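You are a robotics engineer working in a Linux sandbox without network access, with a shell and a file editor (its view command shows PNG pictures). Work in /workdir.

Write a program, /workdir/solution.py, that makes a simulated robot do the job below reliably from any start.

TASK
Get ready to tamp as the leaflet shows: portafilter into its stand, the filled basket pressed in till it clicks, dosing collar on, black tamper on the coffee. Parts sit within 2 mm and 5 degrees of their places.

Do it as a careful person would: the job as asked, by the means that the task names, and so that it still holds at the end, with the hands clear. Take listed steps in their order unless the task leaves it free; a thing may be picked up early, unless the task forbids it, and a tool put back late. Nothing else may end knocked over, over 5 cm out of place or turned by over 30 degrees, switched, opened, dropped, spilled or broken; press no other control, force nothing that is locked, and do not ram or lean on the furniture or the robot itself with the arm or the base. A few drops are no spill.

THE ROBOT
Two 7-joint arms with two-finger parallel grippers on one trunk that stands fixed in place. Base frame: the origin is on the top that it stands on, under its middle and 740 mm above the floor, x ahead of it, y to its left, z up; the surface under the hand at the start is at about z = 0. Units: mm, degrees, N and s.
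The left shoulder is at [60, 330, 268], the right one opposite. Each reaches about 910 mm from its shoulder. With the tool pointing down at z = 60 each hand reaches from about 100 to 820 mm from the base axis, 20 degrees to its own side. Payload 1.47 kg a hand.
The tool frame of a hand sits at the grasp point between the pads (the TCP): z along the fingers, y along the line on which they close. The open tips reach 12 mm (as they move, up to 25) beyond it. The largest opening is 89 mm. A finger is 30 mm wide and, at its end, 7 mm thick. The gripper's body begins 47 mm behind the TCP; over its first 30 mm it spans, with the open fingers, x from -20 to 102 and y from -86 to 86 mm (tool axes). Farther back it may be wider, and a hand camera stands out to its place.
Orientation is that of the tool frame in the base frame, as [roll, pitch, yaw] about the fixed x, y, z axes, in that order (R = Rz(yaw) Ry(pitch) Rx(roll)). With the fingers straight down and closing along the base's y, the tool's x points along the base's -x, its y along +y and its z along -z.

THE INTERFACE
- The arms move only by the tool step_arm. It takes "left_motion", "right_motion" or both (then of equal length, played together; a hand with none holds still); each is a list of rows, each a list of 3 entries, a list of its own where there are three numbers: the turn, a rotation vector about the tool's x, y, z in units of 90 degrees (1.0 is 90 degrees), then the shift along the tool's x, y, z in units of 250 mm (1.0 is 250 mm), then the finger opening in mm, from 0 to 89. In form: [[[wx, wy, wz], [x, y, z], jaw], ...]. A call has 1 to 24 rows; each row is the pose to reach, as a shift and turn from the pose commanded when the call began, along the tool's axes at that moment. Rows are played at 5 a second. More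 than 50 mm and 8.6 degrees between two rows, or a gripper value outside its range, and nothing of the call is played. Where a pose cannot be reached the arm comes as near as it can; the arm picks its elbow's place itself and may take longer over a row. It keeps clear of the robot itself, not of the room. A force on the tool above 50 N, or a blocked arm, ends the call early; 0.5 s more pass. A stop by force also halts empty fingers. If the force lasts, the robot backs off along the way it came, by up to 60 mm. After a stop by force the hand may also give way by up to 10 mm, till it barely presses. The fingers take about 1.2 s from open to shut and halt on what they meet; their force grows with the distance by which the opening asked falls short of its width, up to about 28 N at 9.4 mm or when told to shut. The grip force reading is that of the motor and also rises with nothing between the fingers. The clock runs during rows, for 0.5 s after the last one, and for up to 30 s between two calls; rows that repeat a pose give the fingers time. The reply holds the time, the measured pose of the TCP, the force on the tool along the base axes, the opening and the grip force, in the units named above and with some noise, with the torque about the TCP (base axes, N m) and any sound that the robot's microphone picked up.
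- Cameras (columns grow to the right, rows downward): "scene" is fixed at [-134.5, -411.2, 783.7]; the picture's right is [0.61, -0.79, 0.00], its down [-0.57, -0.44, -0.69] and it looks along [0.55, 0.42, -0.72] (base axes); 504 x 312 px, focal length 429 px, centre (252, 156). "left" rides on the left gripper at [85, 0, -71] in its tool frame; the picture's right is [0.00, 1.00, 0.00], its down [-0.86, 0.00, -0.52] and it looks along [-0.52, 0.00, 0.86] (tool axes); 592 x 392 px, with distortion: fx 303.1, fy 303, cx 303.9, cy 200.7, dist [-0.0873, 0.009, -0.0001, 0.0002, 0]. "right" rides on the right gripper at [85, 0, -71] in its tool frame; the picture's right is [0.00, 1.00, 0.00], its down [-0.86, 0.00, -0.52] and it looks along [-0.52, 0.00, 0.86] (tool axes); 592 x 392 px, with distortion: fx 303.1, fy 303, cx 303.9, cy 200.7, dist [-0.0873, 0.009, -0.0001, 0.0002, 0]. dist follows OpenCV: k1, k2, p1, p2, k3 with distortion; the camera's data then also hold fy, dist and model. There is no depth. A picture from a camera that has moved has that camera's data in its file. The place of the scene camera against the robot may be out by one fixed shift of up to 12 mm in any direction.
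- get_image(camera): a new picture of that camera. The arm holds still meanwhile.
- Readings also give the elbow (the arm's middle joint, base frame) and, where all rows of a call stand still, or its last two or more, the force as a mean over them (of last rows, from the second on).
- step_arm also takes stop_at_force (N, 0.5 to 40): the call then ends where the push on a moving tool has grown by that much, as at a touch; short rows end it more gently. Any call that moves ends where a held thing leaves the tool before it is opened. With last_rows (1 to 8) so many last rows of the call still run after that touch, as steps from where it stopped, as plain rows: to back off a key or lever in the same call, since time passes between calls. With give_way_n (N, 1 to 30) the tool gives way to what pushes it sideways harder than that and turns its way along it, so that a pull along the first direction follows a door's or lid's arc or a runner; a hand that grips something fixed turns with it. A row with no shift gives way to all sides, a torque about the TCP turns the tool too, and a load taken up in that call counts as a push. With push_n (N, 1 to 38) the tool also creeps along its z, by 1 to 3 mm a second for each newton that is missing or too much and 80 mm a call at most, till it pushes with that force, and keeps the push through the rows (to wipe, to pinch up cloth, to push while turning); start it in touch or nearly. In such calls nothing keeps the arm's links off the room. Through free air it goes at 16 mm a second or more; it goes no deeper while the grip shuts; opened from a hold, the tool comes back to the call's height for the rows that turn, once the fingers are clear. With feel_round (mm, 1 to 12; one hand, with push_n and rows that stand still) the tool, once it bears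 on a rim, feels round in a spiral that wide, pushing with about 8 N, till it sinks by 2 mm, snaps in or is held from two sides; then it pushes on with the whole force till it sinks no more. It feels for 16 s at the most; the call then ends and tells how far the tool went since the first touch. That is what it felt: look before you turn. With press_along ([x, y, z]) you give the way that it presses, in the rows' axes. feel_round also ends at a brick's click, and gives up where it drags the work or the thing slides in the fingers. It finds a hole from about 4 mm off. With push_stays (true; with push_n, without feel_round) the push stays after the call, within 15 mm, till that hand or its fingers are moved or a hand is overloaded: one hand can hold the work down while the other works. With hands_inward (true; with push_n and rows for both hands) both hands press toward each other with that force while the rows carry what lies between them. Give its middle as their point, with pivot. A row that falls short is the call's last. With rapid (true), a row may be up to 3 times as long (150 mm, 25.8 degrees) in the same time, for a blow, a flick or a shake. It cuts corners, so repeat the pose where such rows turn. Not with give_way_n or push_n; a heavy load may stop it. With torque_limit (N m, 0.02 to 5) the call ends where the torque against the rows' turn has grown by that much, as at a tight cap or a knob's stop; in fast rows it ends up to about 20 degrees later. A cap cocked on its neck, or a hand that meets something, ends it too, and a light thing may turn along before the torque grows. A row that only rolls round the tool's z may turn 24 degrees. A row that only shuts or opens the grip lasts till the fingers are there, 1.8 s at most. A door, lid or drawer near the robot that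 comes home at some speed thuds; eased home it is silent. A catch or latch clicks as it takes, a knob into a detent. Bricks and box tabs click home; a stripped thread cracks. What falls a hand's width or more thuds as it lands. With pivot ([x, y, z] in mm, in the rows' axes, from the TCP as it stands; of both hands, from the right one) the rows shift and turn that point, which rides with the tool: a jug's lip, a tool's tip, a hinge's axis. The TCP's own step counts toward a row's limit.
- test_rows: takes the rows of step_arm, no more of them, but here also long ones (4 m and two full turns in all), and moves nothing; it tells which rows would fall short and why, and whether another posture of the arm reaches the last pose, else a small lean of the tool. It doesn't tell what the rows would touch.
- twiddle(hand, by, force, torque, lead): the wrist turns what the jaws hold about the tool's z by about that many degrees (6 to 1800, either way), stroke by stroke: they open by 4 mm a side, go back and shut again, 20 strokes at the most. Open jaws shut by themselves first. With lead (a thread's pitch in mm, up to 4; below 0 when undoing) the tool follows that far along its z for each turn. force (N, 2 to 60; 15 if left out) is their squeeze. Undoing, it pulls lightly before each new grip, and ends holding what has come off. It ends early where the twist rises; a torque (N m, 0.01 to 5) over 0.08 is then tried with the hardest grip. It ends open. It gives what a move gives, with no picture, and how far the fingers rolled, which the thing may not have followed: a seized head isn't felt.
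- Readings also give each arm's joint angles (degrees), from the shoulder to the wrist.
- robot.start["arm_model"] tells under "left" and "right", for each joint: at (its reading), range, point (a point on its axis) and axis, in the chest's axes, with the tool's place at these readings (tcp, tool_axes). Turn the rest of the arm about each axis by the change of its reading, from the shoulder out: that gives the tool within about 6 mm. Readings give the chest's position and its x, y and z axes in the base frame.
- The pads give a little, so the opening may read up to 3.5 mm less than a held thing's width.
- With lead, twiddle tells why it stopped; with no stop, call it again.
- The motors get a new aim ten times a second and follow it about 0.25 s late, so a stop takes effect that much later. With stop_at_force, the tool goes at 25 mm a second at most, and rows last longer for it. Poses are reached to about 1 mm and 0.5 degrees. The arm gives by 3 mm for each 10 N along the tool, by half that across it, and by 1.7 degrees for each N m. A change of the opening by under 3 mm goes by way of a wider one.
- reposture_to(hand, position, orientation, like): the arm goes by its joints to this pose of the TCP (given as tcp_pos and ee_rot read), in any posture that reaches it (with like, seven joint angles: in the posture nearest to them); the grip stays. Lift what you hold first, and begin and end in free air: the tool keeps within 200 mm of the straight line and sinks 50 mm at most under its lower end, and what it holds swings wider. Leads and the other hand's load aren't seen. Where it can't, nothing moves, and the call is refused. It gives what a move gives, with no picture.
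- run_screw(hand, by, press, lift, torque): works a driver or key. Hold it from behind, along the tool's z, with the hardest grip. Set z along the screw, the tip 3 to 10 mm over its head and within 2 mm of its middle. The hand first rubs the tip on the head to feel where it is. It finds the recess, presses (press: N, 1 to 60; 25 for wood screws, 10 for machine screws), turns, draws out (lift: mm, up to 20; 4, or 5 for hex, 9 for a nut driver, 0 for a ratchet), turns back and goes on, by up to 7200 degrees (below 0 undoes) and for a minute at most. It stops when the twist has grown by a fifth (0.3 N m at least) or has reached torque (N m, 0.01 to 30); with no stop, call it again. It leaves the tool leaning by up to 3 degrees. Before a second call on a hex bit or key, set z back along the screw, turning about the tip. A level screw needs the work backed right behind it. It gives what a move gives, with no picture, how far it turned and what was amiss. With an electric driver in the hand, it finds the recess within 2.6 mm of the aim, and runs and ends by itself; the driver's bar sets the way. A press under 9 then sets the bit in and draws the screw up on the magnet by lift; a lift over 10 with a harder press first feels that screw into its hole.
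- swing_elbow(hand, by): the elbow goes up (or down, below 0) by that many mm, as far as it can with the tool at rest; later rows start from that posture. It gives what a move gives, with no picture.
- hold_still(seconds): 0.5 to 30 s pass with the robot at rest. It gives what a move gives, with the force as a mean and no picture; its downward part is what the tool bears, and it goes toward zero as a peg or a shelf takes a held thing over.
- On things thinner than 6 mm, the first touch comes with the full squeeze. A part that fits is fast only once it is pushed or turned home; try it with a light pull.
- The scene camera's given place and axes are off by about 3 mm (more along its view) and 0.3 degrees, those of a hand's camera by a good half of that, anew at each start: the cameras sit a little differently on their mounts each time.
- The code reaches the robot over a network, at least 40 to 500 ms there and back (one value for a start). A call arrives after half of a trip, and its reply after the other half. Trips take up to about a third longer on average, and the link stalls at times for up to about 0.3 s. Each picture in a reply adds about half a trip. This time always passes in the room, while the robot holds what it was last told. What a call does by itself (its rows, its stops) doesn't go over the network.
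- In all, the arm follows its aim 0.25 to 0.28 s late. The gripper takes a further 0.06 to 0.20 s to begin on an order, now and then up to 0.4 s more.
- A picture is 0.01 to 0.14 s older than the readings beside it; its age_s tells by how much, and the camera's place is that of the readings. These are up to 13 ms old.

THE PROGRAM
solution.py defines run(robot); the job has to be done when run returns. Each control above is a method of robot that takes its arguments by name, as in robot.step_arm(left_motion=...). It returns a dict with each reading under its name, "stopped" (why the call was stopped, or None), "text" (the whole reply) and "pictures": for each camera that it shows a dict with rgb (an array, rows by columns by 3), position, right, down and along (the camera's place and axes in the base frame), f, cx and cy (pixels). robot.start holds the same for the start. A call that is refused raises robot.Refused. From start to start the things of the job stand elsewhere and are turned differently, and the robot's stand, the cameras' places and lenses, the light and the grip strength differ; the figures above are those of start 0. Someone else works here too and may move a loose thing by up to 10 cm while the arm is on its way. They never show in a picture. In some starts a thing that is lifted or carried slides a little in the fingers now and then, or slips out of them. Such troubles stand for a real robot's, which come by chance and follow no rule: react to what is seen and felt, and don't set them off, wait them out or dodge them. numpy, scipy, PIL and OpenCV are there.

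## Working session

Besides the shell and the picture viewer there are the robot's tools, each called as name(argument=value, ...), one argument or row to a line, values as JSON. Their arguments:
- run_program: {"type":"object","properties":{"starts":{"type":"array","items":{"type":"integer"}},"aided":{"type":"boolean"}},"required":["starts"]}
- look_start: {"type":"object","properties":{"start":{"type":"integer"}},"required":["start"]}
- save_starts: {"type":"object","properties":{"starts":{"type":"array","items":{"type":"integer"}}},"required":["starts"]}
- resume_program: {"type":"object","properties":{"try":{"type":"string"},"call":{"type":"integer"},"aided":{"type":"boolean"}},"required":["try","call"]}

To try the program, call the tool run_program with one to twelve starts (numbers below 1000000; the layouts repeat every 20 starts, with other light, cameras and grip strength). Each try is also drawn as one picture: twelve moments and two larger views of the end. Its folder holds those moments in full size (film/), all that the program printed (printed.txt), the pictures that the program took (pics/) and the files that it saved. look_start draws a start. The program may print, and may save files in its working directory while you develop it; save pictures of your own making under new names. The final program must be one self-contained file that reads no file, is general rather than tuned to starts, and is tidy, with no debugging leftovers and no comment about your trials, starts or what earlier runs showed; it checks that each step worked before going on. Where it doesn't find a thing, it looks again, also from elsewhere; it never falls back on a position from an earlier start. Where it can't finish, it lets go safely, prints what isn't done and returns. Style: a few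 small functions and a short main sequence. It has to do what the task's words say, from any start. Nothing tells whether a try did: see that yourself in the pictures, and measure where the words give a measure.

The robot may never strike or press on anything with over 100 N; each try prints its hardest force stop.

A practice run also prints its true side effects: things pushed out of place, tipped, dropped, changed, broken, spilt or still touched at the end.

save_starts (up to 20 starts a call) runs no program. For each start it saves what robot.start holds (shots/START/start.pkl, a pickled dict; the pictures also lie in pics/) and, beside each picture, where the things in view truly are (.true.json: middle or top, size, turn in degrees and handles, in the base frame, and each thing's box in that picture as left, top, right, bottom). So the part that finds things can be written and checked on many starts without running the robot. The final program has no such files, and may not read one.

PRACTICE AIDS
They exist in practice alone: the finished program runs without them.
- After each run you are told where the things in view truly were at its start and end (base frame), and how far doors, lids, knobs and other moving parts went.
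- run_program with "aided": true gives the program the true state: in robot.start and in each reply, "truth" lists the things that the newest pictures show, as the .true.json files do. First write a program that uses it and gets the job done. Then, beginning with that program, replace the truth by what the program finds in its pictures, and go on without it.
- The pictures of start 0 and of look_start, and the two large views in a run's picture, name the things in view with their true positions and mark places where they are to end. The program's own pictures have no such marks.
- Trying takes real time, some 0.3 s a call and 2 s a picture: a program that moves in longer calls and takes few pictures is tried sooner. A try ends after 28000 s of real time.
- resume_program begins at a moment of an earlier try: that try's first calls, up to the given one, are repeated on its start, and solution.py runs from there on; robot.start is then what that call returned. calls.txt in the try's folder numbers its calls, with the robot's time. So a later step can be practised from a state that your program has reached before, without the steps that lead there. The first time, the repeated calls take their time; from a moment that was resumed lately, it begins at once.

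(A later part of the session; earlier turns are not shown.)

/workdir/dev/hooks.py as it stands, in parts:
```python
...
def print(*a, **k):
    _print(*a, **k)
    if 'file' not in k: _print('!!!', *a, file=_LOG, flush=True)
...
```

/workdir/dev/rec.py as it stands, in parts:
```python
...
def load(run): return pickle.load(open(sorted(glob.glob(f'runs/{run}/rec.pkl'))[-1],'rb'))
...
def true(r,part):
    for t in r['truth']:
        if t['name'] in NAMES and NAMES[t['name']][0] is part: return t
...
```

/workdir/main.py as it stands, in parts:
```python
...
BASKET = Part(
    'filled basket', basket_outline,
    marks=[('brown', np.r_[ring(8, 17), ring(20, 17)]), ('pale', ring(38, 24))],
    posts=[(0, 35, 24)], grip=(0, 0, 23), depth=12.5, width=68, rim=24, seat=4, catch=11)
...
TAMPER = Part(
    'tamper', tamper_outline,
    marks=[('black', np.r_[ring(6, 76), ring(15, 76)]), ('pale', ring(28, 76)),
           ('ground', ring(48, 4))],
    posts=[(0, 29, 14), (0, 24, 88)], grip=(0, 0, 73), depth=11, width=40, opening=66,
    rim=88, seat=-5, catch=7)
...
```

View /workdir/runs/018_start22/film.png

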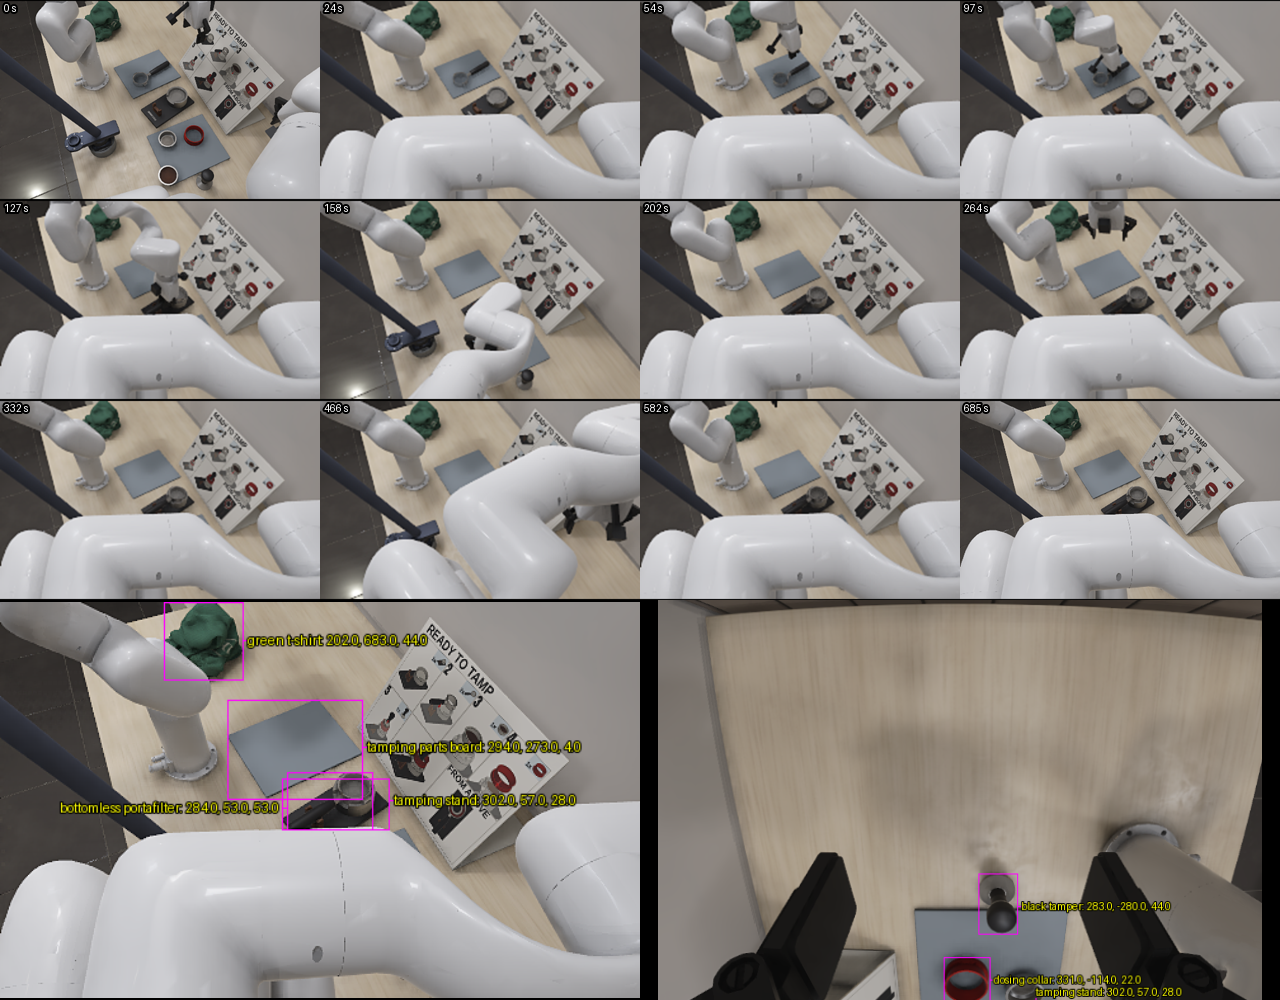

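```bash
cd /workdir; python3 - <<'EOF'
import sys; sys.path.insert(0,'dev')
from rec import *
for run,P,ids in (('018_start22',BASKET,range(20,32)),('018_start27',TAMPER,range(45,52))):
    R=load(run)
    for i in ids:
        t=true(R[i],P); print(run,i,R[i]['who'],R[i]['side'],t and (t['centre'],t['tilt'],t['yaw']))
EOF
sed -n '/^20 /,/^30 /p' runs/018_start21/log.txt | cut -c1-200;  sed -n '/^1[5-9] .*hover/,/^28 /p' runs/018_start27/log.txt | cut -c1-260;  python3 dev/rec.py 3 0.9 018_start22:23,24,26 018_start27:47,48 018_start21:4
```

```text
018_start22 20 check_hold right ([174.0, -215.0, 20.0], 0, 99.0)
018_start22 21 check_hold right ([174.0, -214.0, 35.0], 0, 99.0)
018_start22 22 survey left ([-35.0, -261.0, 12.0], 0, 39.0)
018_start22 23 survey right ([-35.0, -261.0, 12.0], 0, 39.0)
018_start22 24 survey left ([-35.0, -261.0, 12.0], 0, 39.0)
018_start22 25 survey right ([-35.0, -261.0, 12.0], 0, 39.0)
018_start22 26 survey left ([-35.0, -261.0, 12.0], 0, 39.0)
018_start22 27 survey right ([-35.0, -261.0, 12.0], 0, 39.0)
018_start22 28 survey left ([-35.0, -261.0, 12.0], 0, 39.0)
018_start22 29 survey right ([-35.0, -261.0, 12.0], 0, 39.0)
018_start22 30 survey left ([-35.0, -261.0, 12.0], 0, 39.0)
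018_start22 31 survey right ([-35.0, -261.0, 12.0], 0, 39.0)
018_start27 45 check_hold right ([342.0, -303.0, 67.0], 0, -163.0)
018_start27 46 survey left ([177.0, -516.0, 24.0], 97, -169.0)
018_start27 47 survey right ([177.0, -516.0, 24.0], 97, -169.0)
018_start27 48 hover_over right ([177.0, -516.0, 24.0], 97, -169.0)
018_start27 49 survey left ([177.0, -516.0, 24.0], 97, -169.0)
018_start27 50 survey right ([177.0, -516.0, 24.0], 97, -169.0)
018_start27 51 survey left ([177.0, -516.0, 24.0], 97, -169.0)
15 32.7 pick.hover_over.travel l [241.8, 242.9, 156.6] [179.8, -0.4, 117.3] F [0.7, -0.1, 0.1] w 88.7 J [26, -57, 0, 171, -1, 66, 144]  
   FIT hover_over [2] portafilter 1.35 [212.2 303.6   1.6] tilt 2.0 moved [5.6 2.6] ERR [ 0.5 -2.3 -4.2  0.   2. ]
18 test_rows every row is in reach
19 38.5 pick.glide l [242.8, 241.7, 69.4] [179.9, 1.8, 116.3] F [0.2, -0.5, 0.2] w 50.0 J   
   FIT pick [3] portafilter 0.48 [212.5 303.3   3.4] tilt 1.6 moved [1.8 0.4] ERR [ 0.7 -2.8 -2.9 -0.2  1.6]
   FIT pick [2, 3] portafilter 0.51 [212.5 303.5   3.3] tilt 1.9 moved [1.7 0.6] ERR [ 0.6 -2.6 -2.6 -0.1  1.9]
22 40.9 pick.glide l [242.8, 241.5, 69.7] [179.9, 1.9, 116.2] F [-0.1, -0.1, -1.0] w 50.0 J   ["left hand out of reach, approached as far as the arm can: row 1 (row 1: the arm would meet the robot's body; short by 12.0 mm and 0.0 degrees)"]
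23 41.8 pick.glide l [242.8, 241.5, 69.7] [179.9, 1.9, 116.2] F [-0.6, 0.7, 0.3] w 50.0 J   ["left hand out of reach, approached as far as the arm can: row 1 (row 1: the arm would meet the robot's body; short by 12.0 mm and 0.0 degrees)"]
24 42.6 pick.glide l [242.8, 241.5, 69.7] [179.9, 1.9, 116.2] F [0.8, -0.5, -0.2] w 50.0 J   ["left hand out of reach, approached as far as the arm can: row 1 (row 1: the arm would meet the robot's body; short by 12.0 mm and 0.0 degrees)"]
25 43.5 pick.glide l [242.8, 241.5, 69.7] [179.9, 1.9, 116.2] F [0.5, 0.3, -0.2] w 50.0 J   ["left hand out of reach, approached as far as the arm can: row 1 (row 1: the arm would meet the robot's body; short by 12.0 mm and 0.0 degrees)"]
26 44.3 pick.glide l [242.8, 241.5, 69.7] [179.9, 1.9, 116.2] F [-0.1, -0.2, 0.1] w 50.0 J   ["left hand out of reach, approached as far as the arm can: row 1 (row 1: the arm would meet the robot's body; short by 12.0 mm and 0.0 degrees)"]
27 46.0 pick.set_jaw.glide l [242.8, 241.5, 69.6] [179.9, 1.9, 116.2] F [0.6, 1.1, 0.2] w 0.0 J   
!!! portafilter: the portafilter is not in the hand
29 50.0 survey.withdraw.rise.glide l [242.4, 242.4, 230.1] [179.9, 1.9, 116.3] F [-0.9, 0.4, 0.4] w 0.0 J   
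30 52.0 survey.withdraw.set_jaw.glide l [242.4, 242.4, 230.4] [179.9, 1.8, 116.3] F [0.2, 0.3, -0.5] w 88.9 J   
31 53.9 survey.withdraw.travel l [330.3, 480.4, 339.9] [180.0, -14.7, 90.0] F [0.4, 0.7, -0.2] w 88.9 J [-19, -38, 0, 134, -14, 80, 73]  
32 55.9 survey.travel l [309.8, 254.3, 390.3] [179.8, -18.9, 90.2] F [0.0, 0.7, -0.7] w 88.9 J [30, -34, 2, 121, -15, 102, 119]  
35 59.1 survey.withdraw.travel l [329.6, 480.0, 340.0] [-179.7, -15.0, 90.0] F [0.1, 0.6, -0.1] w 88.9 J [-19, -38, 0, 134, -14, 80, 73]  
36 60.9 survey.travel r [310.3, -254.8, 389.9] [-179.9, -18.8, -90.0] F [0.9, 0.0, -0.4] w 88.9 J [29, -34, 2, 121, -15, 102, 119]  
39 64.1 survey.withdraw.travel r [329.8, -480.3, 339.8] [179.8, -14.8, -89.9] F [0.3, -1.1, 0.2] w 88.9 J [-19, -38, 0, 134, -14, 80, 73]  
   SEARCH [4, 5] tamping stand [256.2  -6.1  -0.2] ERR [ 1.5 -0.8 -0.2  0.7  0. ]
   SEARCH [4, 5] empty basket [ 294.2 -154.     7.3] ERR [-0.2 -1.4 -0.7  0.   4. ]
   SEARCH [4, 5] portafilter [209.6 307.7   7.5] ERR [-1.2  1.4 -1.6  0.5  1.3]
   SEARCH [4, 5] filled basket [ 220.3 -303.    11.9] ERR [ 1.8 -2.8  3.8  0.   6.2]
   SEARCH [4, 5] dosing collar [ 432.3 -167.4    4.2] ERR [ 2.5 -0.6 -3.8  0.   1. ]
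   SEARCH [4, 5] tamper [ 340.8 -304.8    5. ] ERR [ 0.4 -0.7 -3.   0.   0.9]
40 72.7 pick.hover_over.travel l [242.0, 243.0, 159.1] [-179.2, -1.1, 116.2] F [0.9, -0.6, -0.3] w 88.9 J [26, -56, 0, 170, 0, 67, 142]  
   FIT hover_over [6] portafilter 1.43 [211.3 305.5   8.6] tilt 1.0 moved [3.1 2. ] ERR [-0.3 -0.8  1.6 -0.1  1. ]
43 test_rows every row is in reach
44 78.3 pick.glide l [242.4, 241.9, 75.6] [-179.4, 0.7, 115.9] F [-0.8, 0.2, -0.2] w 50.2 J   
   FIT pick [7] portafilter 0.50 [211.2 306.1   8.5] tilt 0.6 moved [0.7 1. ] ERR [-0.7 -0.4  1.  -0.3  0.6]
   FIT pick [6, 7] portafilter 0.52 [211.4 305.7   8.4] tilt 1.4 moved [0.3 1.3] ERR [-0.6 -0.7  1.5 -0.2  1.4]
47 82.4 pick.glide l [241.8, 240.4, 37.5] [179.1, 1.0, 115.9] F [-0.2, 0.1, 0.3] w 50.2 J   
48 83.9 pick.set_jaw.glide l [241.7, 241.1, 37.7] [179.0, 1.0, 115.9] F [-0.8, 1.3, 0.8] w 25.2 J   
   FIT check_hold [8] portafilter 0.47 [210.4 305.7   8.3] tilt 0.7 moved [1. 1.] ERR [-0.5  0.1  0.3 -0.2  0.7]
51 86.3 pick.rise.glide l [241.8, 241.2, 52.7] [179.1, 1.0, 115.9] F [-0.2, 0.4, -3.7] w 25.2 J   
   FIT check_hold [9] portafilter 0.51 [210.5 304.8  19.1] tilt 2.7 moved [4.2 2.9] ERR [-0.3 -0.  -1.1 -0.2  2.7]
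54 90.0 pick.rise.glide l [241.6, 241.4, 158.5] [179.1, 0.9, 115.9] F [-0.5, -0.6, -3.6] w 25.2 J   
55 96.5 put.aim.travel l [239.4, 170.5, 222.8] [178.1, -1.4, -165.8] F [1.0, -1.3, -3.9] w 25.2 J [42, -46, -1, 155, 0, 74, -124]  
   FIT check_hold [10] portafilter 0.58 [168.2 152.7 195.6] tilt 1.7 moved [3.4 1.8] ERR [-0.4 -0.5  0.7  0.1 -0.3]
   FIT aim [10] tamping stand 0.62 [254.8  -5.4  -1.5] tilt 0.0 moved [3.  1.3] ERR [ 0.4 -1.  -1.5 -0.5  0. ]
58 107.1 put.lower.glide l [325.1, 10.5, 111.8] [178.6, 0.2, -167.4] F [0.6, 0.4, -4.1] w 25.2 J   
59 108.8 put.lower.glide l [325.1, 11.0, 86.6] [178.5, 0.2, -167.3] F [1.1, -0.7, -3.1] w 25.2 J   
   FIT check_hold [11] portafilter 0.55 [254.5  -4.9  57.1] tilt 0.1 moved [0.6 0.2] ERR [-1.1 -0.8  0.1 -0.4  0.1]
62 111.0 put.lower.glide l [325.1, 10.9, 87.0] [178.6, 0.2, -167.4] F [0.2, -0.2, -3.4] w 25.2 J   
63 115.3 put.lower.glide l [325.3, 10.1, 70.0] [178.5, 0.2, -167.3] F [-0.5, -1.1, -2.7] w 25.2 J  stopped in row 18 (left hand): the force on the tool changed by as muc 
64 116.7 put.lower.glide l [325.1, 10.2, 70.0] [178.5, 0.1, -167.3] F [-0.5, 0.8, -2.7] w 25.2 J  stopped in row 4 (left hand): the force on the tool changed by as much 
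   FIT check_hold [12] portafilter 0.44 [254.5  -5.6  40.7] tilt 0.2 moved [0.4 0.2] ERR [-1.1 -0.4  0.5 -0.4  0.2]
67 119.3 put.let_go.set_jaw.glide l [325.0, 10.2, 70.0] [178.6, 0.1, -167.3] F [0.3, 0.1, 0.3] w 47.1 J   
68 120.6 put.let_go.glide l [326.2, 10.0, 115.4] [178.6, 0.2, -167.3] F [-0.6, 0.5, -0.3] w 47.1 J   
69 122.2 put.let_go.set_jaw.glide l [326.3, 9.8, 115.3] [178.6, 0.1, -167.3] F [-0.7, -0.1, -0.1] w 88.7 J   
   FIT inspect [13] portafilter 0.49 [254.5  -5.5  41.1] tilt 1.1 moved [2.6 1.1] ERR [-0.8 -0.4 -0.2 -0.6  1.1]
72 126.0 survey.withdraw.rise.glide l [325.7, 10.1, 229.4] [178.6, 0.2, -167.3] F [0.5, -0.1, -0.2] w 88.7 J   
73 130.6 survey.withdraw.travel l [329.9, 480.4, 339.8] [-179.8, -15.0, 90.0] F [-0.2, 0.4, -1.5] w 88.7 J [-20, -38, 1, 134, -14, 80, 73]  
74 132.5 survey.travel l [309.9, 254.8, 390.5] [179.9, -19.2, 89.9] F [-0.8, 0.2, 0.2] w 88.7 J [30, -34, 2, 121, -16, 103, 119]  
77 135.6 survey.withdraw.travel l [329.7, 479.8, 339.9] [-179.8, -14.8, 90.0] F [-0.8, -0.2, 0.5] w 88.7 J [-19, -38, 0, 134, -14, 80, 73]  
78 137.4 survey.travel r [309.8, -254.4, 390.4] [-179.7, -19.1, -90.0] F [0.7, -0.3, -1.2] w 88.9 J [30, -34, 2, 121, -16, 102, 119]  
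81 140.8 survey.withdraw.travel r [329.7, -480.2, 339.7] [-180.0, -15.0, -90.1] F [0.9, -0.6, 0.8] w 88.9 J [-19, -38, 0, 134, -14, 80, 73]  
   SEARCH [14, 15] tamping stand [255.5  -4.7  -0.2] ERR [ 1.   0.1 -0.2  0.1  0. ]
   SEARCH [14, 15] empty basket [ 296.7 -152.1    7.7] ERR [ 1.  -0.4 -0.4  0.   3.4]
   SEARCH [14, 15] filled basket [ 215.8 -299.9    3.7] ERR [-1.6 -1.  -4.3  0.   2.8]
   SEARCH [14, 15] dosing collar [ 432.  -168.1    4. ] ERR [ 2.  -1.1 -4.   0.   0.1]
   SEARCH [14, 15] tamper [ 341.7 -304.5    3.9] ERR [ 0.7 -0.5 -4.1  0.   0.1]
82 148.9 pick.hover_over.travel r [219.5, -298.7, 163.8] [-177.6, 13.6, 45.5] F [0.4, -0.3, 0.5] w 88.9 J [17, -53, 0, 166, -4, 80, -27]  
   FIT hover_over [16] filled basket 1.41 [ 216.3 -300.6    5.4] tilt 2.9 moved [1.9 1.4] ERR [-1.1 -1.5 -2.7  0.   2.9]
85 test_rows every row is in reach
86 154.6 pick.glide r [227.1, -292.0, 76.9] [-178.5, 14.6, 45.2] F [-0.6, 0.4, -0.1] w 88.9 J   
   FIT pick [17] filled basket 0.58 [ 216.5 -300.     7.6] tilt 1.8 moved [2.4 1.1] ERR [-1.1 -0.9 -0.4  0.   1.8]
   FIT pick [16, 17] filled basket 0.65 [ 217.5 -299.5    8.3] tilt 0.8 moved [3.4 2.1] ERR [-0.3 -0.4  0.3  0.   0.8]
89 158.1 pick.glide r [219.7, -297.3, 42.8] [-179.7, 13.1, 44.8] F [0.5, -0.5, -0.5] w 88.9 J   
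90 160.1 pick.set_jaw.glide r [219.9, -297.1, 43.1] [-179.8, 12.6, 44.9] F [0.9, -0.2, -0.3] w 67.9 J   
   FIT check_hold [18] filled basket 0.63 [ 218.3 -298.9    8.7] tilt 0.3 moved [1.1 0.5] ERR [0.3 0.1 0.7 0.  0.3]
93 162.4 pick.rise.glide r [219.5, -297.3, 58.6] [-179.8, 12.6, 44.9] F [-0.9, 0.1, 0.8] w 67.9 J   
!!! filled basket: the filled basket is not in the hand
95 164.7 survey.withdraw.rise.glide r [220.9, -297.6, 73.0] [-179.9, 12.4, 44.8] F [0.9, 0.3, 1.3] w 0.0 J  stopped in row 3 (right hand): the held thing left the tool; the comma 
96 167.5 survey.withdraw.rise.glide r [219.3, -298.0, 228.7] [-179.8, 12.5, 44.8] F [1.2, 0.3, -0.1] w 0.0 J   
97 169.6 survey.withdraw.set_jaw.glide r [219.3, -297.9, 228.4] [-179.8, 12.6, 44.8] F [-0.2, 0.6, -0.4] w 88.7 J   
98 172.5 survey.withdraw.travel r [329.7, -480.0, 340.0] [-179.9, -15.0, -90.1] F [0.0, 0.0, -0.5] w 88.7 J [-19, -38, 1, 134, -14, 80, 73]  
99 174.3 survey.travel l [309.9, 254.8, 390.4] [179.7, -19.0, 90.1] F [0.5, -0.5, 0.0] w 88.7 J [30, -34, 2, 121, -16, 102, 119]  
102 177.5 survey.withdraw.travel l [329.3, 480.3, 339.5] [179.9, -14.7, 90.1] F [0.6, -0.3, 0.5] w 88.7 J [-19, -38, 0, 134, -14, 80, 73]  
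103 179.3 survey.travel r [309.9, -254.6, 389.8] [-179.7, -19.2, -90.0] F [-0.5, 0.8, -0.3] w 88.7 J [29, -34, 2, 121, -16, 102, 119]  
106 182.5 survey.withdraw.travel r [329.6, -480.5, 339.9] [179.7, -14.8, -90.0] F [0.6, 0.4, -0.7] w 88.7 J [-19, -38, 0, 134, -14, 80, 73]  
   SEARCH [19, 20] tamping stand [255.9  -4.9   0. ] ERR [ 1.4 -0.2  0.  -0.1  0. ]
   SEARCH [19, 20] empty basket [ 296.8 -151.8    6. ] ERR [ 1.4  0.  -2.   0.   2. ]
   SEARCH [19, 20] filled basket [ 203.6 -266.6    3.7] ERR [-1.2 -1.3 -1.4  0.  -8.2]
   SEARCH [19, 20] dosing collar [ 432.2 -167.5    4.1] ERR [ 2.2 -0.6 -3.9  0.   0.3]
   SEARCH [19, 20] tamper [ 341.5 -304.7    3. ] ERR [ 0.7 -0.2 -5.   0.   0.6]
107 189.8 pick.hover_over.travel r [204.1, -264.0, 163.4] [176.9, 13.7, 29.3] F [-0.1, 1.0, -1.1] w 88.7 J [28, -53, 1, 166, -3, 80, 0]  
   FIT hover_over [21] filled basket 1.37 [ 205.1 -266.3    3.1] tilt 9.2 moved [1.7 5.7] ERR [-0.8 -1.1 -2.   0.  -2.8]
110 test_rows every row is in reach
111 195.6 pick.glide r [205.6, -259.1, 75.1] [174.3, 8.6, 28.7] F [-0.9, -0.6, -0.3] w 88.7 J   
   FIT pick [22] filled basket 0.68 [ 206.7 -265.6    5.6] tilt 11.8 moved [3.  2.6] ERR [ 0.3 -0.3  0.3  0.  -0.2]
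   FIT pick [21, 22] filled basket 0.68 [ 206.7 -265.6    5.5] tilt 11.8 moved [3.  2.6] ERR [ 0.3 -0.3  0.3  0.  -0.2]
114 199.2 pick.glide r [203.0, -263.8, 40.6] [173.0, 6.4, 28.8] F [1.0, 0.2, 0.1] w 88.7 J   
115 201.1 pick.set_jaw.glide r [202.7, -263.9, 40.7] [172.9, 6.5, 28.8] F [-0.6, 0.0, 0.9] w 67.8 J   
   FIT check_hold [23] filled basket 0.61 [ 207.1 -266.4    6. ] tilt 12.1 moved [1.  0.3] ERR [-0.4 -0.1  0.8  0.  -0.9]
118 203.4 pick.rise.glide r [202.4, -264.0, 54.6] [172.9, 6.5, 28.8] F [0.0, 0.7, -0.8] w 67.8 J   
   FIT check_hold [24] filled basket 0.63 [ 207.8 -266.1   20.6] tilt 12.3 moved [1.1 0.3] ERR [ 1.2  0.1  1.3  0.  -0.7]
121 206.8 pick.rise.glide r [201.6, -263.1, 160.0] [172.9, 6.5, 28.8] F [-0.1, 0.0, -0.9] w 67.8 J   
122 209.1 put.aim.travel r [233.4, -16.7, 178.1] [-179.8, 16.6, 27.9] F [0.1, 0.0, -0.9] w 67.8 J [55, -6, 1, 131, 8, 70, 24]  
   FIT check_hold [25] filled basket 0.57 [230.8 -18.4 143.3] tilt 0.2 moved [0.7 0.3] ERR [ 0.7 -0.4  1.3  0.   0.2]
   FIT aim [25] portafilter 0.48 [254.9  -5.7  39.9] tilt 0.0 moved [1.5 0.5] ERR [-0.7 -0.  -0.1 -0.   0. ]
125 213.4 put.lower.glide r [257.6, -2.9, 131.8] [-179.9, 16.7, 28.4] F [1.3, 0.3, 0.3] w 67.8 J   
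126 215.0 put.lower.glide r [257.3, -3.4, 106.1] [-179.9, 16.6, 28.4] F [0.4, -0.3, -0.8] w 67.8 J   
   FIT check_hold [26] filled basket 0.57 [254.3  -5.4  71.4] tilt 0.5 moved [0.5 0.4] ERR [ 0.4 -0.4  0.4  0.   0.5]
129 217.2 put.lower.glide r [257.5, -3.3, 107.4] [-179.8, 16.1, 28.4] F [-0.3, 0.1, 0.3] w 67.8 J   
130 222.2 put.lower.glide r [257.4, -4.0, 85.1] [-179.8, 16.2, 28.4] F [0.7, 0.1, 0.3] w 67.8 J  stopped in row 21 (right hand): the force on the tool changed by as mu 
131 223.5 put.lower.glide r [257.5, -4.0, 85.0] [-179.8, 16.2, 28.4] F [0.7, 0.8, 1.4] w 67.8 J  stopped in row 3 (right hand): the force on the tool changed by as muc 
   FIT check_hold [27] filled basket 0.57 [253.7  -6.3  49.8] tilt 0.8 moved [1.4 0.9] ERR [-0.2 -0.2 -0.2  0.   0.8]
134 226.1 put.let_go.set_jaw.glide r [257.5, -4.0, 85.0] [-179.8, 16.2, 28.4] F [0.2, -0.2, 0.8] w 88.9 J   
135 227.6 put.let_go.glide r [269.2, 1.0, 128.5] [-179.7, 16.1, 28.4] F [0.0, 0.1, 0.5] w 88.9 J   
136 228.4 put.let_go.set_jaw.glide r [268.9, 0.9, 128.1] [-179.8, 16.2, 28.4] F [-0.4, -0.6, 0.0] w 88.9 J   
   FIT inspect [28] filled basket 0.68 [254.5  -5.8  44.9] tilt 0.2 moved [1.1 0.2] ERR [ 0.5  0.2 -0.1  0.   0.2]
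139 231.5 put.press_till_click.glide r [253.9, -5.3, 104.7] [179.8, -0.1, 28.3] F [1.2, -0.4, 0.0] w 56.8 J   
140 233.2 put.press_till_click.glide r [254.1, -5.7, 89.2] [179.9, 0.0, 28.3] F [0.3, -0.7, 1.4] w 56.8 J  stopped in row 2 (right hand): the force on the tool changed by as muc ['heard: snap']
141 234.5 put.press_till_click.glide r [253.7, -6.0, 119.0] [179.9, -0.1, 28.3] F [0.5, -0.5, 0.3] w 56.8 J   
142 235.9 put.press_till_click.set_jaw.glide r [253.7, -6.0, 118.9] [179.9, -0.1, 28.3] F [0.0, 0.9, 1.0] w 88.8 J   
   FIT inspect [29] filled basket 0.66 [255.3  -5.2  45.2] tilt 0.2 moved [1.4 0.2] ERR [ 0.3 -0.3  1.2  0.   0.2]
145 239.6 survey.withdraw.rise.glide r [255.1, -6.0, 229.7] [179.9, -0.1, 28.3] F [-0.1, -0.6, -0.3] w 88.8 J   
146 242.1 survey.withdraw.travel r [329.6, -480.4, 340.0] [179.8, -14.9, -89.8] F [0.0, -0.9, -0.5] w 88.8 J [-19, -38, 0, 134, -14, 80, 73]  
< truncated lines 140-252 >
...30.0, -480.9, 339.4] [180.0, -15.0, -89.9] F [0.5, -0.5, -0.3] w 88.6 J [-19, -38, 0, 134, -14, 80, 73]  
   SEARCH [58, 59] tamping stand None
   SEARCH [58, 59] empty basket [ 296.2 -151.5    4.8] ERR [ 1.   0.6 -3.2  0.   0.7]
   SEARCH [58, 59] tamper None
274 452.8 survey.travel l [259.8, 129.5, 350.1] [179.9, -15.0, 60.1] F [0.2, -1.0, -0.2] w 88.7 J [53, -33, 2, 127, -12, 93, 116]  
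277 456.6 survey.withdraw.travel l [329.4, 480.3, 340.3] [-179.9, -14.9, 89.9] F [-0.7, -0.3, 0.1] w 88.7 J [-19, -38, 0, 134, -14, 80, 73]  
278 458.9 survey.travel r [259.3, -130.2, 350.4] [-179.8, -15.0, -60.2] F [0.4, 0.4, 0.7] w 88.6 J [53, -34, 3, 127, -12, 93, 116]  
281 463.3 survey.withdraw.travel r [330.5, -479.7, 339.8] [179.9, -14.8, -90.0] F [0.0, 0.0, -0.7] w 88.6 J [-19, -38, 0, 134, -14, 80, 73]  
   SEARCH [60, 61] tamping stand [255.9  -4.3   0. ] ERR [ 1.5  0.2  0.  -0.3  0. ]
   SEARCH [60, 61] empty basket [ 295.3 -152.5    8.1] ERR [ 0.6 -0.6  0.1  0.   1.9]
   SEARCH [60, 61] tamper None
282 470.0 survey.travel l [389.9, 299.5, 349.4] [179.8, -15.0, 120.1] F [-0.2, 0.3, 0.2] w 88.7 J [15, -20, -1, 116, -11, 94, 134]  
285 473.4 survey.withdraw.travel l [329.8, 479.9, 340.3] [-180.0, -14.8, 89.9] F [-0.3, 0.7, -0.1] w 88.7 J [-19, -38, 0, 134, -14, 80, 73]  
286 476.2 survey.travel r [389.7, -300.4, 349.8] [179.9, -14.8, -119.9] F [0.1, -0.2, 0.2] w 88.6 J [14, -20, -1, 116, -11, 94, 134]  
289 479.6 survey.withdraw.travel r [329.7, -480.3, 339.8] [-179.9, -14.9, -90.3] F [0.5, 0.4, 0.4] w 88.6 J [-19, -38, 0, 134, -14, 80, 74]  
   SEARCH [62, 63] tamping stand [254.6  -5.    0.4] ERR [-0.   0.2  0.4  0.6  0. ]
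   SEARCH [62, 63] empty basket [ 294.  -148.8    2.6] ERR [-0.8  2.6 -5.4  0.   3.2]
   SEARCH [62, 63] tamper None
290 486.2 survey.travel l [310.2, 254.3, 390.2] [-179.9, -18.9, 90.0] F [0.8, 0.3, -0.9] w 88.7 J [29, -34, 2, 121, -15, 102, 119]  
293 489.4 survey.withdraw.travel l [329.6, 480.6, 339.9] [-179.8, -14.7, 89.9] F [-0.5, 0.0, -0.5] w 88.7 J [-19, -38, 0, 134, -14, 80, 73]  
294 491.2 survey.travel r [309.6, -254.6, 390.3] [180.0, -19.0, -90.0] F [0.3, 0.7, -0.4] w 88.6 J [29, -34, 2, 121, -15, 103, 119]  
297 495.2 survey.withdraw.travel r [330.3, -479.7, 340.0] [179.9, -15.1, -89.9] F [-0.8, -0.7, -0.2] w 88.6 J [-19, -38, 0, 134, -14, 80, 73]  
   SEARCH [64, 65] tamping stand [256.5  -4.3   0.3] ERR [ 2.   0.5  0.3 -0.   0. ]
   SEARCH [64, 65] empty basket [ 298.  -151.8    6.2] ERR [ 2.1  0.  -1.8  0.   4.5]
   SEARCH [64, 65] tamper [ 176.6 -487.5    8.5] ERR [  5.1  35.8  27.5   0.  -85. ]
298 501.2 pick.hover_over.travel r [186.5, -475.9, 215.9] [175.4, 4.9, -105.7] F [-0.2, -0.2, -0.4] w 88.6 J [-50, -54, 0, 159, 1, 82, 55]  
   FIT hover_over [66] tamper 0.00 [ 173.7 -494.6   10.8] tilt 17.6 moved [8.  6.2] ERR [  2.8  33.3  28.7   0.  -79.4]
   SEARCH [66] tamper None
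   SEARCH [66] empty basket None
!!! tamper: the tamper is no longer where it was
301 505.3 survey.withdraw.rise.glide r [186.4, -475.8, 229.6] [175.4, 4.8, -105.7] F [-0.2, -0.2, 0.1] w 88.6 J   
302 506.9 survey.withdraw.travel r [330.3, -479.3, 340.4] [179.9, -15.1, -89.8] F [0.2, -0.3, -0.1] w 88.6 J [-19, -38, 1, 134, -14, 80, 73]  
303 509.2 survey.travel l [260.1, 129.6, 350.2] [179.8, -15.1, 60.3] F [-0.2, -0.9, 0.1] w 88.7 J [53, -33, 3, 127, -12, 93, 116]  
306 512.8 survey.withdraw.travel l [329.6, 480.1, 340.0] [-179.9, -14.8, 89.9] F [-0.4, 0.3, -0.2] w 88.7 J [-19, -38, 0, 134, -14, 80, 73]  
307 515.2 survey.travel r [260.0, -129.1, 350.0] [-179.8, -15.0, -60.2] F [0.4, -0.4, -0.9] w 88.6 J [53, -33, 3, 127, -12, 93, 116]  
310 518.9 survey.withdraw.travel r [330.3, -480.0, 339.8] [179.8, -14.9, -90.0] F [-0.6, 0.2, 0.3] w 88.6 J [-19, -38, 0, 134, -14, 80, 73]  
   SEARCH [67, 68] tamping stand [255.6  -4.9  -0.1] ERR [ 0.9  0.4 -0.1  0.6  0. ]
   SEARCH [67, 68] empty basket [ 295.9 -151.9    4.5] ERR [ 0.8  0.1 -3.5  0.   0.6]
   SEARCH [67, 68] tamper None
311 525.8 survey.travel l [390.2, 299.4, 350.0] [-180.0, -15.3, 120.2] F [0.0, -0.4, -0.1] w 88.7 J [14, -20, -1, 116, -11, 95, 134]  
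314 529.2 survey.withdraw.travel l [329.7, 479.9, 340.0] [-179.9, -15.0, 90.0] F [-0.6, -0.3, 0.1] w 88.7 J [-19, -38, 0, 134, -14, 80, 73]  
315 532.0 survey.travel r [389.7, -300.3, 349.9] [-179.9, -15.0, -119.8] F [-0.1, -1.1, 0.0] w 88.6 J [14, -20, -1, 116, -11, 94, 134]  
318 535.6 survey.withdraw.travel r [329.4, -480.5, 340.2] [-180.0, -14.8, -90.0] F [-0.4, -0.4, -0.3] w 88.6 J [-19, -38, 0, 134, -14, 80, 73]  
   SEARCH [69, 70] tamping stand [254.9  -5.3   0.5] ERR [ 0.3 -0.   0.5  0.6  0. ]
   SEARCH [69, 70] empty basket [ 294.7 -150.3    5. ] ERR [-0.3  1.3 -3.   0.   1.9]
   SEARCH [69, 70] tamper None
319 541.9 survey.travel l [310.1, 254.4, 389.8] [-180.0, -18.8, 90.0] F [-0.6, -0.4, -0.1] w 88.7 J [30, -34, 2, 121, -15, 102, 119]  
322 545.1 survey.withdraw.travel l [330.2, 480.4, 340.4] [-179.9, -14.9, 89.9] F [0.9, 0.5, -0.2] w 88.7 J [-19, -38, 0, 134, -14, 80, 73]  
323 546.9 survey.travel r [309.4, -255.3, 390.2] [179.9, -18.8, -89.8] F [0.1, -0.6, -0.1] w 88.6 J [30, -34, 2, 121, -15, 103, 119]  
326 550.9 survey.withdraw.travel r [330.5, -479.8, 339.7] [179.9, -15.0, -89.8] F [-0.1, -0.1, -0.2] w 88.6 J [-19, -38, 0, 134, -14, 80, 73]  
   SEARCH [71, 72] tamping stand [256.6  -4.4   0.2] ERR [ 2.1  0.1  0.2 -0.3  0. ]
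   SEARCH [71, 72] empty basket [ 294.  -152.5    9.8] ERR [-0.  -0.8  1.7  0.   4.8]
   SEARCH [71, 72] tamper [ 175.9 -487.2    9.1] ERR [  4.8  36.   28.1   0.  -84.8]
327 556.9 pick.hover_over.travel r [186.7, -475.7, 215.8] [175.1, 4.6, -105.8] F [-0.4, -0.3, -0.3] w 88.6 J [-50, -54, 0, 159, 1, 82, 55]  
   FIT hover_over [73] tamper 0.00 [ 174.3 -494.4   10.4] tilt 17.4 moved [7.5 6.2] ERR [  3.2  33.3  28.4   0.  -79.6]
   SEARCH [73] tamper None
   SEARCH [73] empty basket None
!!! tamper: the tamper is no longer where it was
330 560.9 survey.withdraw.rise.glide r [186.6, -476.0, 230.0] [175.1, 4.5, -105.8] F [0.2, -0.1, -0.1] w 88.6 J   
331 563.1 survey.withdraw.travel r [329.3, -480.9, 340.3] [-179.9, -15.2, -90.1] F [0.0, -0.1, 0.0] w 88.6 J [-19, -39, 1, 134, -14, 80, 73]  
332 565.4 survey.travel l [259.9, 129.4, 349.9] [179.9, -15.2, 60.0] F [0.7, -0.7, 0.6] w 88.7 J [53, -33, 3, 127, -12, 93, 116]  
335 569.1 survey.withdraw.travel l [329.8, 480.6, 339.8] [-179.9, -14.9, 89.8] F [0.2, 1.0, -0.8] w 88.7 J [-19, -38, 0, 134, -14, 80, 73]  
336 571.4 survey.travel r [258.7, -129.9, 349.7] [179.9, -15.2, -60.1] F [-0.7, 0.0, -1.2] w 88.6 J [53, -33, 3, 127, -12, 93, 116]  
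339 575.8 survey.withdraw.travel r [329.8, -479.5, 340.5] [179.8, -15.1, -89.9] F [-0.2, -0.1, 0.1] w 88.6 J [-19, -38, 1, 134, -14, 80, 73]  
   SEARCH [74, 75] tamping stand [256.   -4.7  -0. ] ERR [ 1.4  0.2 -0.   0.1  0. ]
   SEARCH [74, 75] empty basket [ 295.7 -151.8    7.4] ERR [ 0.9 -0.3 -0.6  0.   2.5]
   SEARCH [74, 75] tamper None
340 582.2 survey.travel l [390.4, 299.8, 350.0] [-179.8, -15.2, 119.8] F [0.2, -0.1, -0.4] w 88.7 J [14, -20, -1, 116, -11, 95, 134]  
343 585.7 survey.withdraw.travel l [329.9, 480.3, 340.0] [-180.0, -15.0, 90.0] F [0.0, 0.4, -0.1] w 88.7 J [-19, -38, 0, 134, -14, 80, 73]  
344 588.5 survey.travel r [389.7, -300.1, 350.7] [179.8, -15.1, -119.9] F [0.8, -0.2, 0.6] w 88.6 J [14, -20, -1, 116, -11, 95, 134]  
347 591.9 survey.withdraw.travel r [329.9, -480.5, 339.9] [179.9, -15.0, -90.0] F [-0.2, 0.5, 0.2] w 88.6 J [-19, -38, 0, 134, -14, 80, 73]  
   SEARCH [76, 77] tamping stand [254.7  -3.3   0.2] ERR [0.1 1.5 0.2 0.  0. ]
   SEARCH [76, 77] empty basket [ 293.3 -148.5    1.8] ERR [-1.3  3.2 -6.2  0.   2.4]
   SEARCH [76, 77] tamper None
348 598.2 survey.travel l [309.8, 254.3, 390.1] [-180.0, -18.9, 90.1] F [-0.9, -0.7, -0.3] w 88.7 J [30, -34, 2, 121, -15, 102, 119]  
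351 601.5 survey.withdraw.travel l [329.9, 480.0, 339.7] [179.9, -14.9, 90.1] F [0.2, -0.9, 0.8] w 88.7 J [-19, -38, 0, 134, -14, 80, 73]  
352 603.3 survey.travel r [309.6, -255.0, 390.5] [180.0, -18.9, -90.1] F [-0.4, 0.7, -0.5] w 88.6 J [30, -34, 2, 121, -15, 103, 119]  
355 606.5 survey.withdraw.travel r [329.7, -480.5, 339.5] [179.9, -14.9, -90.1] F [0.3, -0.4, -0.8] w 88.6 J [-19, -38, 0, 134, -14, 80, 73]  
   SEARCH [78, 79] tamping stand [255.9  -4.5   0.2] ERR [ 1.4  0.1  0.2 -0.2  0. ]
   SEARCH [78, 79] empty basket [ 296.2 -152.6    6.1] ERR [ 0.9 -0.8 -1.9  0.   1.9]
   SEARCH [78, 79] tamper [ 176.4 -488.1    8.7] ERR [  4.6  35.5  27.7   0.  -84.9]
356 612.5 pick.hover_over.travel r [185.1, -477.3, 216.1] [175.7, 4.8, -104.5] F [-0.1, 0.0, 0.5] w 88.6 J [-50, -54, 0, 159, 1, 81, 53]  
   FIT hover_over [80] tamper 0.00 [ 173.2 -494.4   11.3] tilt 17.4 moved [7.5 5.6] ERR [  2.4  33.2  29.3   0.  -79.6]
   SEARCH [80] tamper None
   SEARCH [80] empty basket None
!!! tamper: the tamper is no longer where it was
359 616.4 survey.withdraw.rise.glide r [185.4, -477.2, 230.4] [175.6, 4.7, -104.5] F [-0.2, -0.4, 0.3] w 88.6 J   
360 618.1 survey.withdraw.travel r [330.1, -480.4, 340.4] [-180.0, -15.1, -90.0] F [-0.3, -0.9, -0.1] w 88.6 J [-19, -38, 0, 134, -14, 80, 73]  
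361 620.1 survey.travel l [390.4, 300.0, 350.4] [-179.8, -15.2, 120.0] F [-1.0, 0.4, 0.2] w 88.7 J [14, -20, -1, 116, -11, 95, 134]  
364 623.5 survey.withdraw.travel l [330.0, 480.2, 340.2] [-180.0, -15.0, 90.0] F [0.9, 0.0, -0.6] w 88.7 J [-19, -38, 0, 134, -14, 80, 73]  
365 625.6 survey.travel r [390.3, -300.6, 350.1] [179.9, -15.1, -119.8] F [1.0, 0.2, 0.0] w 88.6 J [14, -20, -1, 116, -11, 94, 134]  
368 629.1 survey.withdraw.travel r [329.6, -480.2, 340.2] [179.8, -15.1, -89.9] F [0.1, 0.2, -0.3] w 88.6 J [-19, -38, 0, 134, -14, 80, 73]  
   SEARCH [81, 82] tamping stand [254.1  -5.9   0.1] ERR [-0.4 -1.   0.1  0.2  0. ]
   SEARCH [81, 82] empty basket [ 294.  -149.2    3. ] ERR [-0.8  2.2 -5.1  0.   3. ]
   SEARCH [81, 82] tamper None
369 635.6 survey.travel l [310.1, 254.6, 390.0] [-179.9, -18.9, 89.9] F [0.7, 0.7, 0.4] w 88.7 J [30, -34, 2, 121, -15, 102, 119]  
372 638.9 survey.withdraw.travel l [329.7, 480.2, 340.1] [-180.0, -14.7, 90.2] F [0.3, -0.1, 0.0] w 88.7 J [-19, -38, 0, 134, -14, 80, 73]  
373 640.7 survey.travel r [309.8, -254.7, 389.9] [-179.6, -19.0, -90.1] F [-0.3, 0.7, -0.2] w 88.6 J [30, -34, 2, 121, -16, 102, 119]  
376 644.7 survey.withdraw.travel r [330.2, -479.7, 340.2] [179.9, -14.8, -90.0] F [-0.2, 0.3, -0.4] w 88.6 J [-19, -38, 0, 134, -14, 80, 73]  
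   SEARCH [83, 84] tamping stand [255.9  -4.   -0.5] ERR [ 1.3  0.9 -0.5  0.1  0. ]
   SEARCH [83, 84] empty basket [ 297.  -152.5    5.9] ERR [ 1.6 -0.6 -2.1  0.   1.7]
   SEARCH [83, 84] tamper [ 176.9 -489.9    8.4] ERR [  4.9  34.9  27.2   0.  -83.6]
377 651.5 pick.hover_over.travel r [187.3, -476.2, 215.8] [173.3, 4.3, -89.7] F [-0.1, 0.8, -0.4] w 88.6 J [-47, -52, 0, 158, -2, 82, 43]  
   FIT hover_over [85] tamper 0.00 [ 171.7 -493.3   11.5] tilt 18.9 moved [6.9 5.6] ERR [  1.   35.5  29.1   0.  -78.1]
   SEARCH [85] tamper None
   SEARCH [85] empty basket None
!!! tamper: the tamper is no longer where it was
380 655.4 survey.withdraw.rise.glide r [186.5, -476.6, 230.0] [173.4, 4.2, -89.7] F [0.4, -0.9, 0.9] w 88.6 J   
381 656.9 survey.withdraw.travel r [330.9, -480.0, 340.9] [-180.0, -15.2, -90.2] F [1.0, 0.3, 0.3] w 88.6 J [-19, -38, 1, 134, -14, 80, 73]  
382 659.0 survey.travel l [389.6, 300.1, 350.4] [179.8, -15.0, 120.0] F [0.5, 0.9, -0.6] w 88.7 J [14, -20, -1, 116, -11, 94, 134]  
385 662.3 survey.withdraw.travel l [329.8, 480.1, 339.5] [179.9, -14.8, 89.9] F [0.5, 0.3, -0.3] w 88.7 J [-19, -38, 0, 134, -14, 79, 73]  
386 664.4 survey.travel r [390.7, -300.2, 350.0] [-179.8, -15.0, -120.1] F [0.2, -0.3, -0.6] w 88.6 J [15, -20, -1, 116, -11, 94, 134]  
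389 667.8 survey.withdraw.travel r [330.1, -480.3, 339.9] [180.0, -14.7, -90.1] F [-0.6, 0.5, -0.1] w 88.6 J [-19, -38, 0, 134, -14, 80, 73]  
   SEARCH [86, 87] tamping stand [255.   -4.7   0.8] ERR [0.4 0.4 0.8 0.5 0. ]
   SEARCH [86, 87] empty basket [ 292.8 -150.7    5. ] ERR [-1.3  1.3 -3.   0.   4.1]
   SEARCH [86, 87] tamper None
390 674.0 survey.travel l [310.1, 254.9, 389.7] [179.9, -18.7, 90.0] F [0.3, -1.0, 0.0] w 88.7 J [30, -34, 2, 121, -15, 102, 119]  
393 677.4 survey.withdraw.travel l [329.7, 480.9, 340.0] [180.0, -14.9, 90.1] F [-0.5, 0.2, 0.2] w 88.7 J [-19, -38, 0, 134, -14, 80, 73]  
394 679.2 survey.travel r [310.8, -255.2, 390.2] [-179.9, -19.1, -89.9] F [-0.9, 0.0, 0.2] w 88.6 J [30, -34, 2, 121, -16, 102, 119]  
397 682.6 survey.withdraw.travel r [330.5, -480.6, 340.3] [-180.0, -15.0, -89.9] F [-0.5, -0.1, 0.7] w 88.6 J [-19, -38, 0, 134, -14, 80, 73]  
   SEARCH [88, 89] tamping stand [256.1  -5.2   0.3] ERR [ 1.6 -0.6  0.3 -0.3  0. ]
   SEARCH [88, 89] empty basket [ 297.4 -151.7    7.7] ERR [ 1.7 -0.3 -0.3  0.   4.2]
   SEARCH [88, 89] tamper [ 177.8 -500.5   10.2] ERR [  6.1  30.7  27.2   0.  -75.5]
398 688.6 pick.hover_over.travel r [188.3, -475.8, 213.8] [173.3, 3.4, -92.2] F [-0.1, -0.4, 0.6] w 88.6 J [-46, -53, 0, 159, -2, 81, 47]  
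   FIT hover_over [90] tamper 0.00 [ 171.8 -492.5   10.3] tilt 18.7 moved [10.   3.4] ERR [  0.6  36.4  27.9   0.  -78.3]
   SEARCH [90] tamper None
   SEARCH [90] empty basket None
!!! tamper: the tamper is no longer where it was
401 692.9 survey.withdraw.rise.glide r [188.4, -475.8, 230.1] [173.3, 3.4, -92.2] F [1.5, -0.3, 0.8] w 88.6 J   
402 695.1 survey.withdraw.travel r [328.6, -480.8, 340.1] [-179.9, -15.2, -89.9] F [-0.3, 0.0, 0.1] w 88.6 J [-19, -39, 1, 134, -14, 80, 73]  
403 696.9 survey.travel l [310.1, 254.3, 389.8] [179.8, -18.8, 90.0] F [0.0, 0.2, 0.5] w 88.7 J [30, -34, 2, 121, -15, 102, 119]  
406 700.1 survey.withdraw.travel l [329.5, 480.9, 340.2] [180.0, -14.7, 90.0] F [-1.1, 0.8, -0.1] w 88.7 J [-19, -38, 0, 134, -14, 80, 73]  
407 701.9 survey.travel r [309.0, -255.4, 389.7] [179.9, -19.0, -89.8] F [0.0, 0.0, 0.8] w 88.6 J [30, -34, 2, 121, -15, 103, 119]  
410 705.9 survey.withdraw.travel r [329.6, -479.7, 339.8] [179.8, -15.1, -89.9] F [0.0, 0.1, -0.6] w 88.6 J [-19, -38, 0, 134, -14, 80, 73]  
   SEARCH [91, 92] tamping stand [255.7  -4.3   0.1] ERR [ 1.3  0.3  0.1 -0.2  0. ]
   SEARCH [91, 92] empty basket [ 297.  -151.8    7.7] ERR [ 1.4 -0.1 -0.3  0.   3.2]
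   SEARCH [91, 92] tamper [ 176.8 -488.5    9.2] ERR [  5.2  35.7  28.1   0.  -84. ]
411 712.0 pick.hover_over.travel r [186.0, -475.2, 215.9] [175.8, 3.6, -105.8] F [-0.3, -0.2, 0.5] w 88.6 J [-50, -55, 0, 160, 1, 81, 56]  
   FIT hover_over [93] tamper 0.00 [ 173.7 -494.9   11.2] tilt 18.3 moved [7.4 5.7] ERR [  2.7  33.6  29.    0.  -78.7]
   SEARCH [93] tamper None
   SEARCH [93] empty basket None
!!! tamper: the tamper is no longer where it was
414 716.4 withdraw.rise.glide r [185.7, -475.0, 230.1] [175.9, 3.6, -105.8] F [0.7, 0.2, 0.2] w 88.6 J   
415 717.9 withdraw.travel r [330.1, -479.6, 340.5] [179.9, -15.2, -90.0] F [0.0, -0.3, 0.5] w 88.6 J [-19, -38, 1, 134, -14, 80, 74]  
!!! Not done: tamper
```

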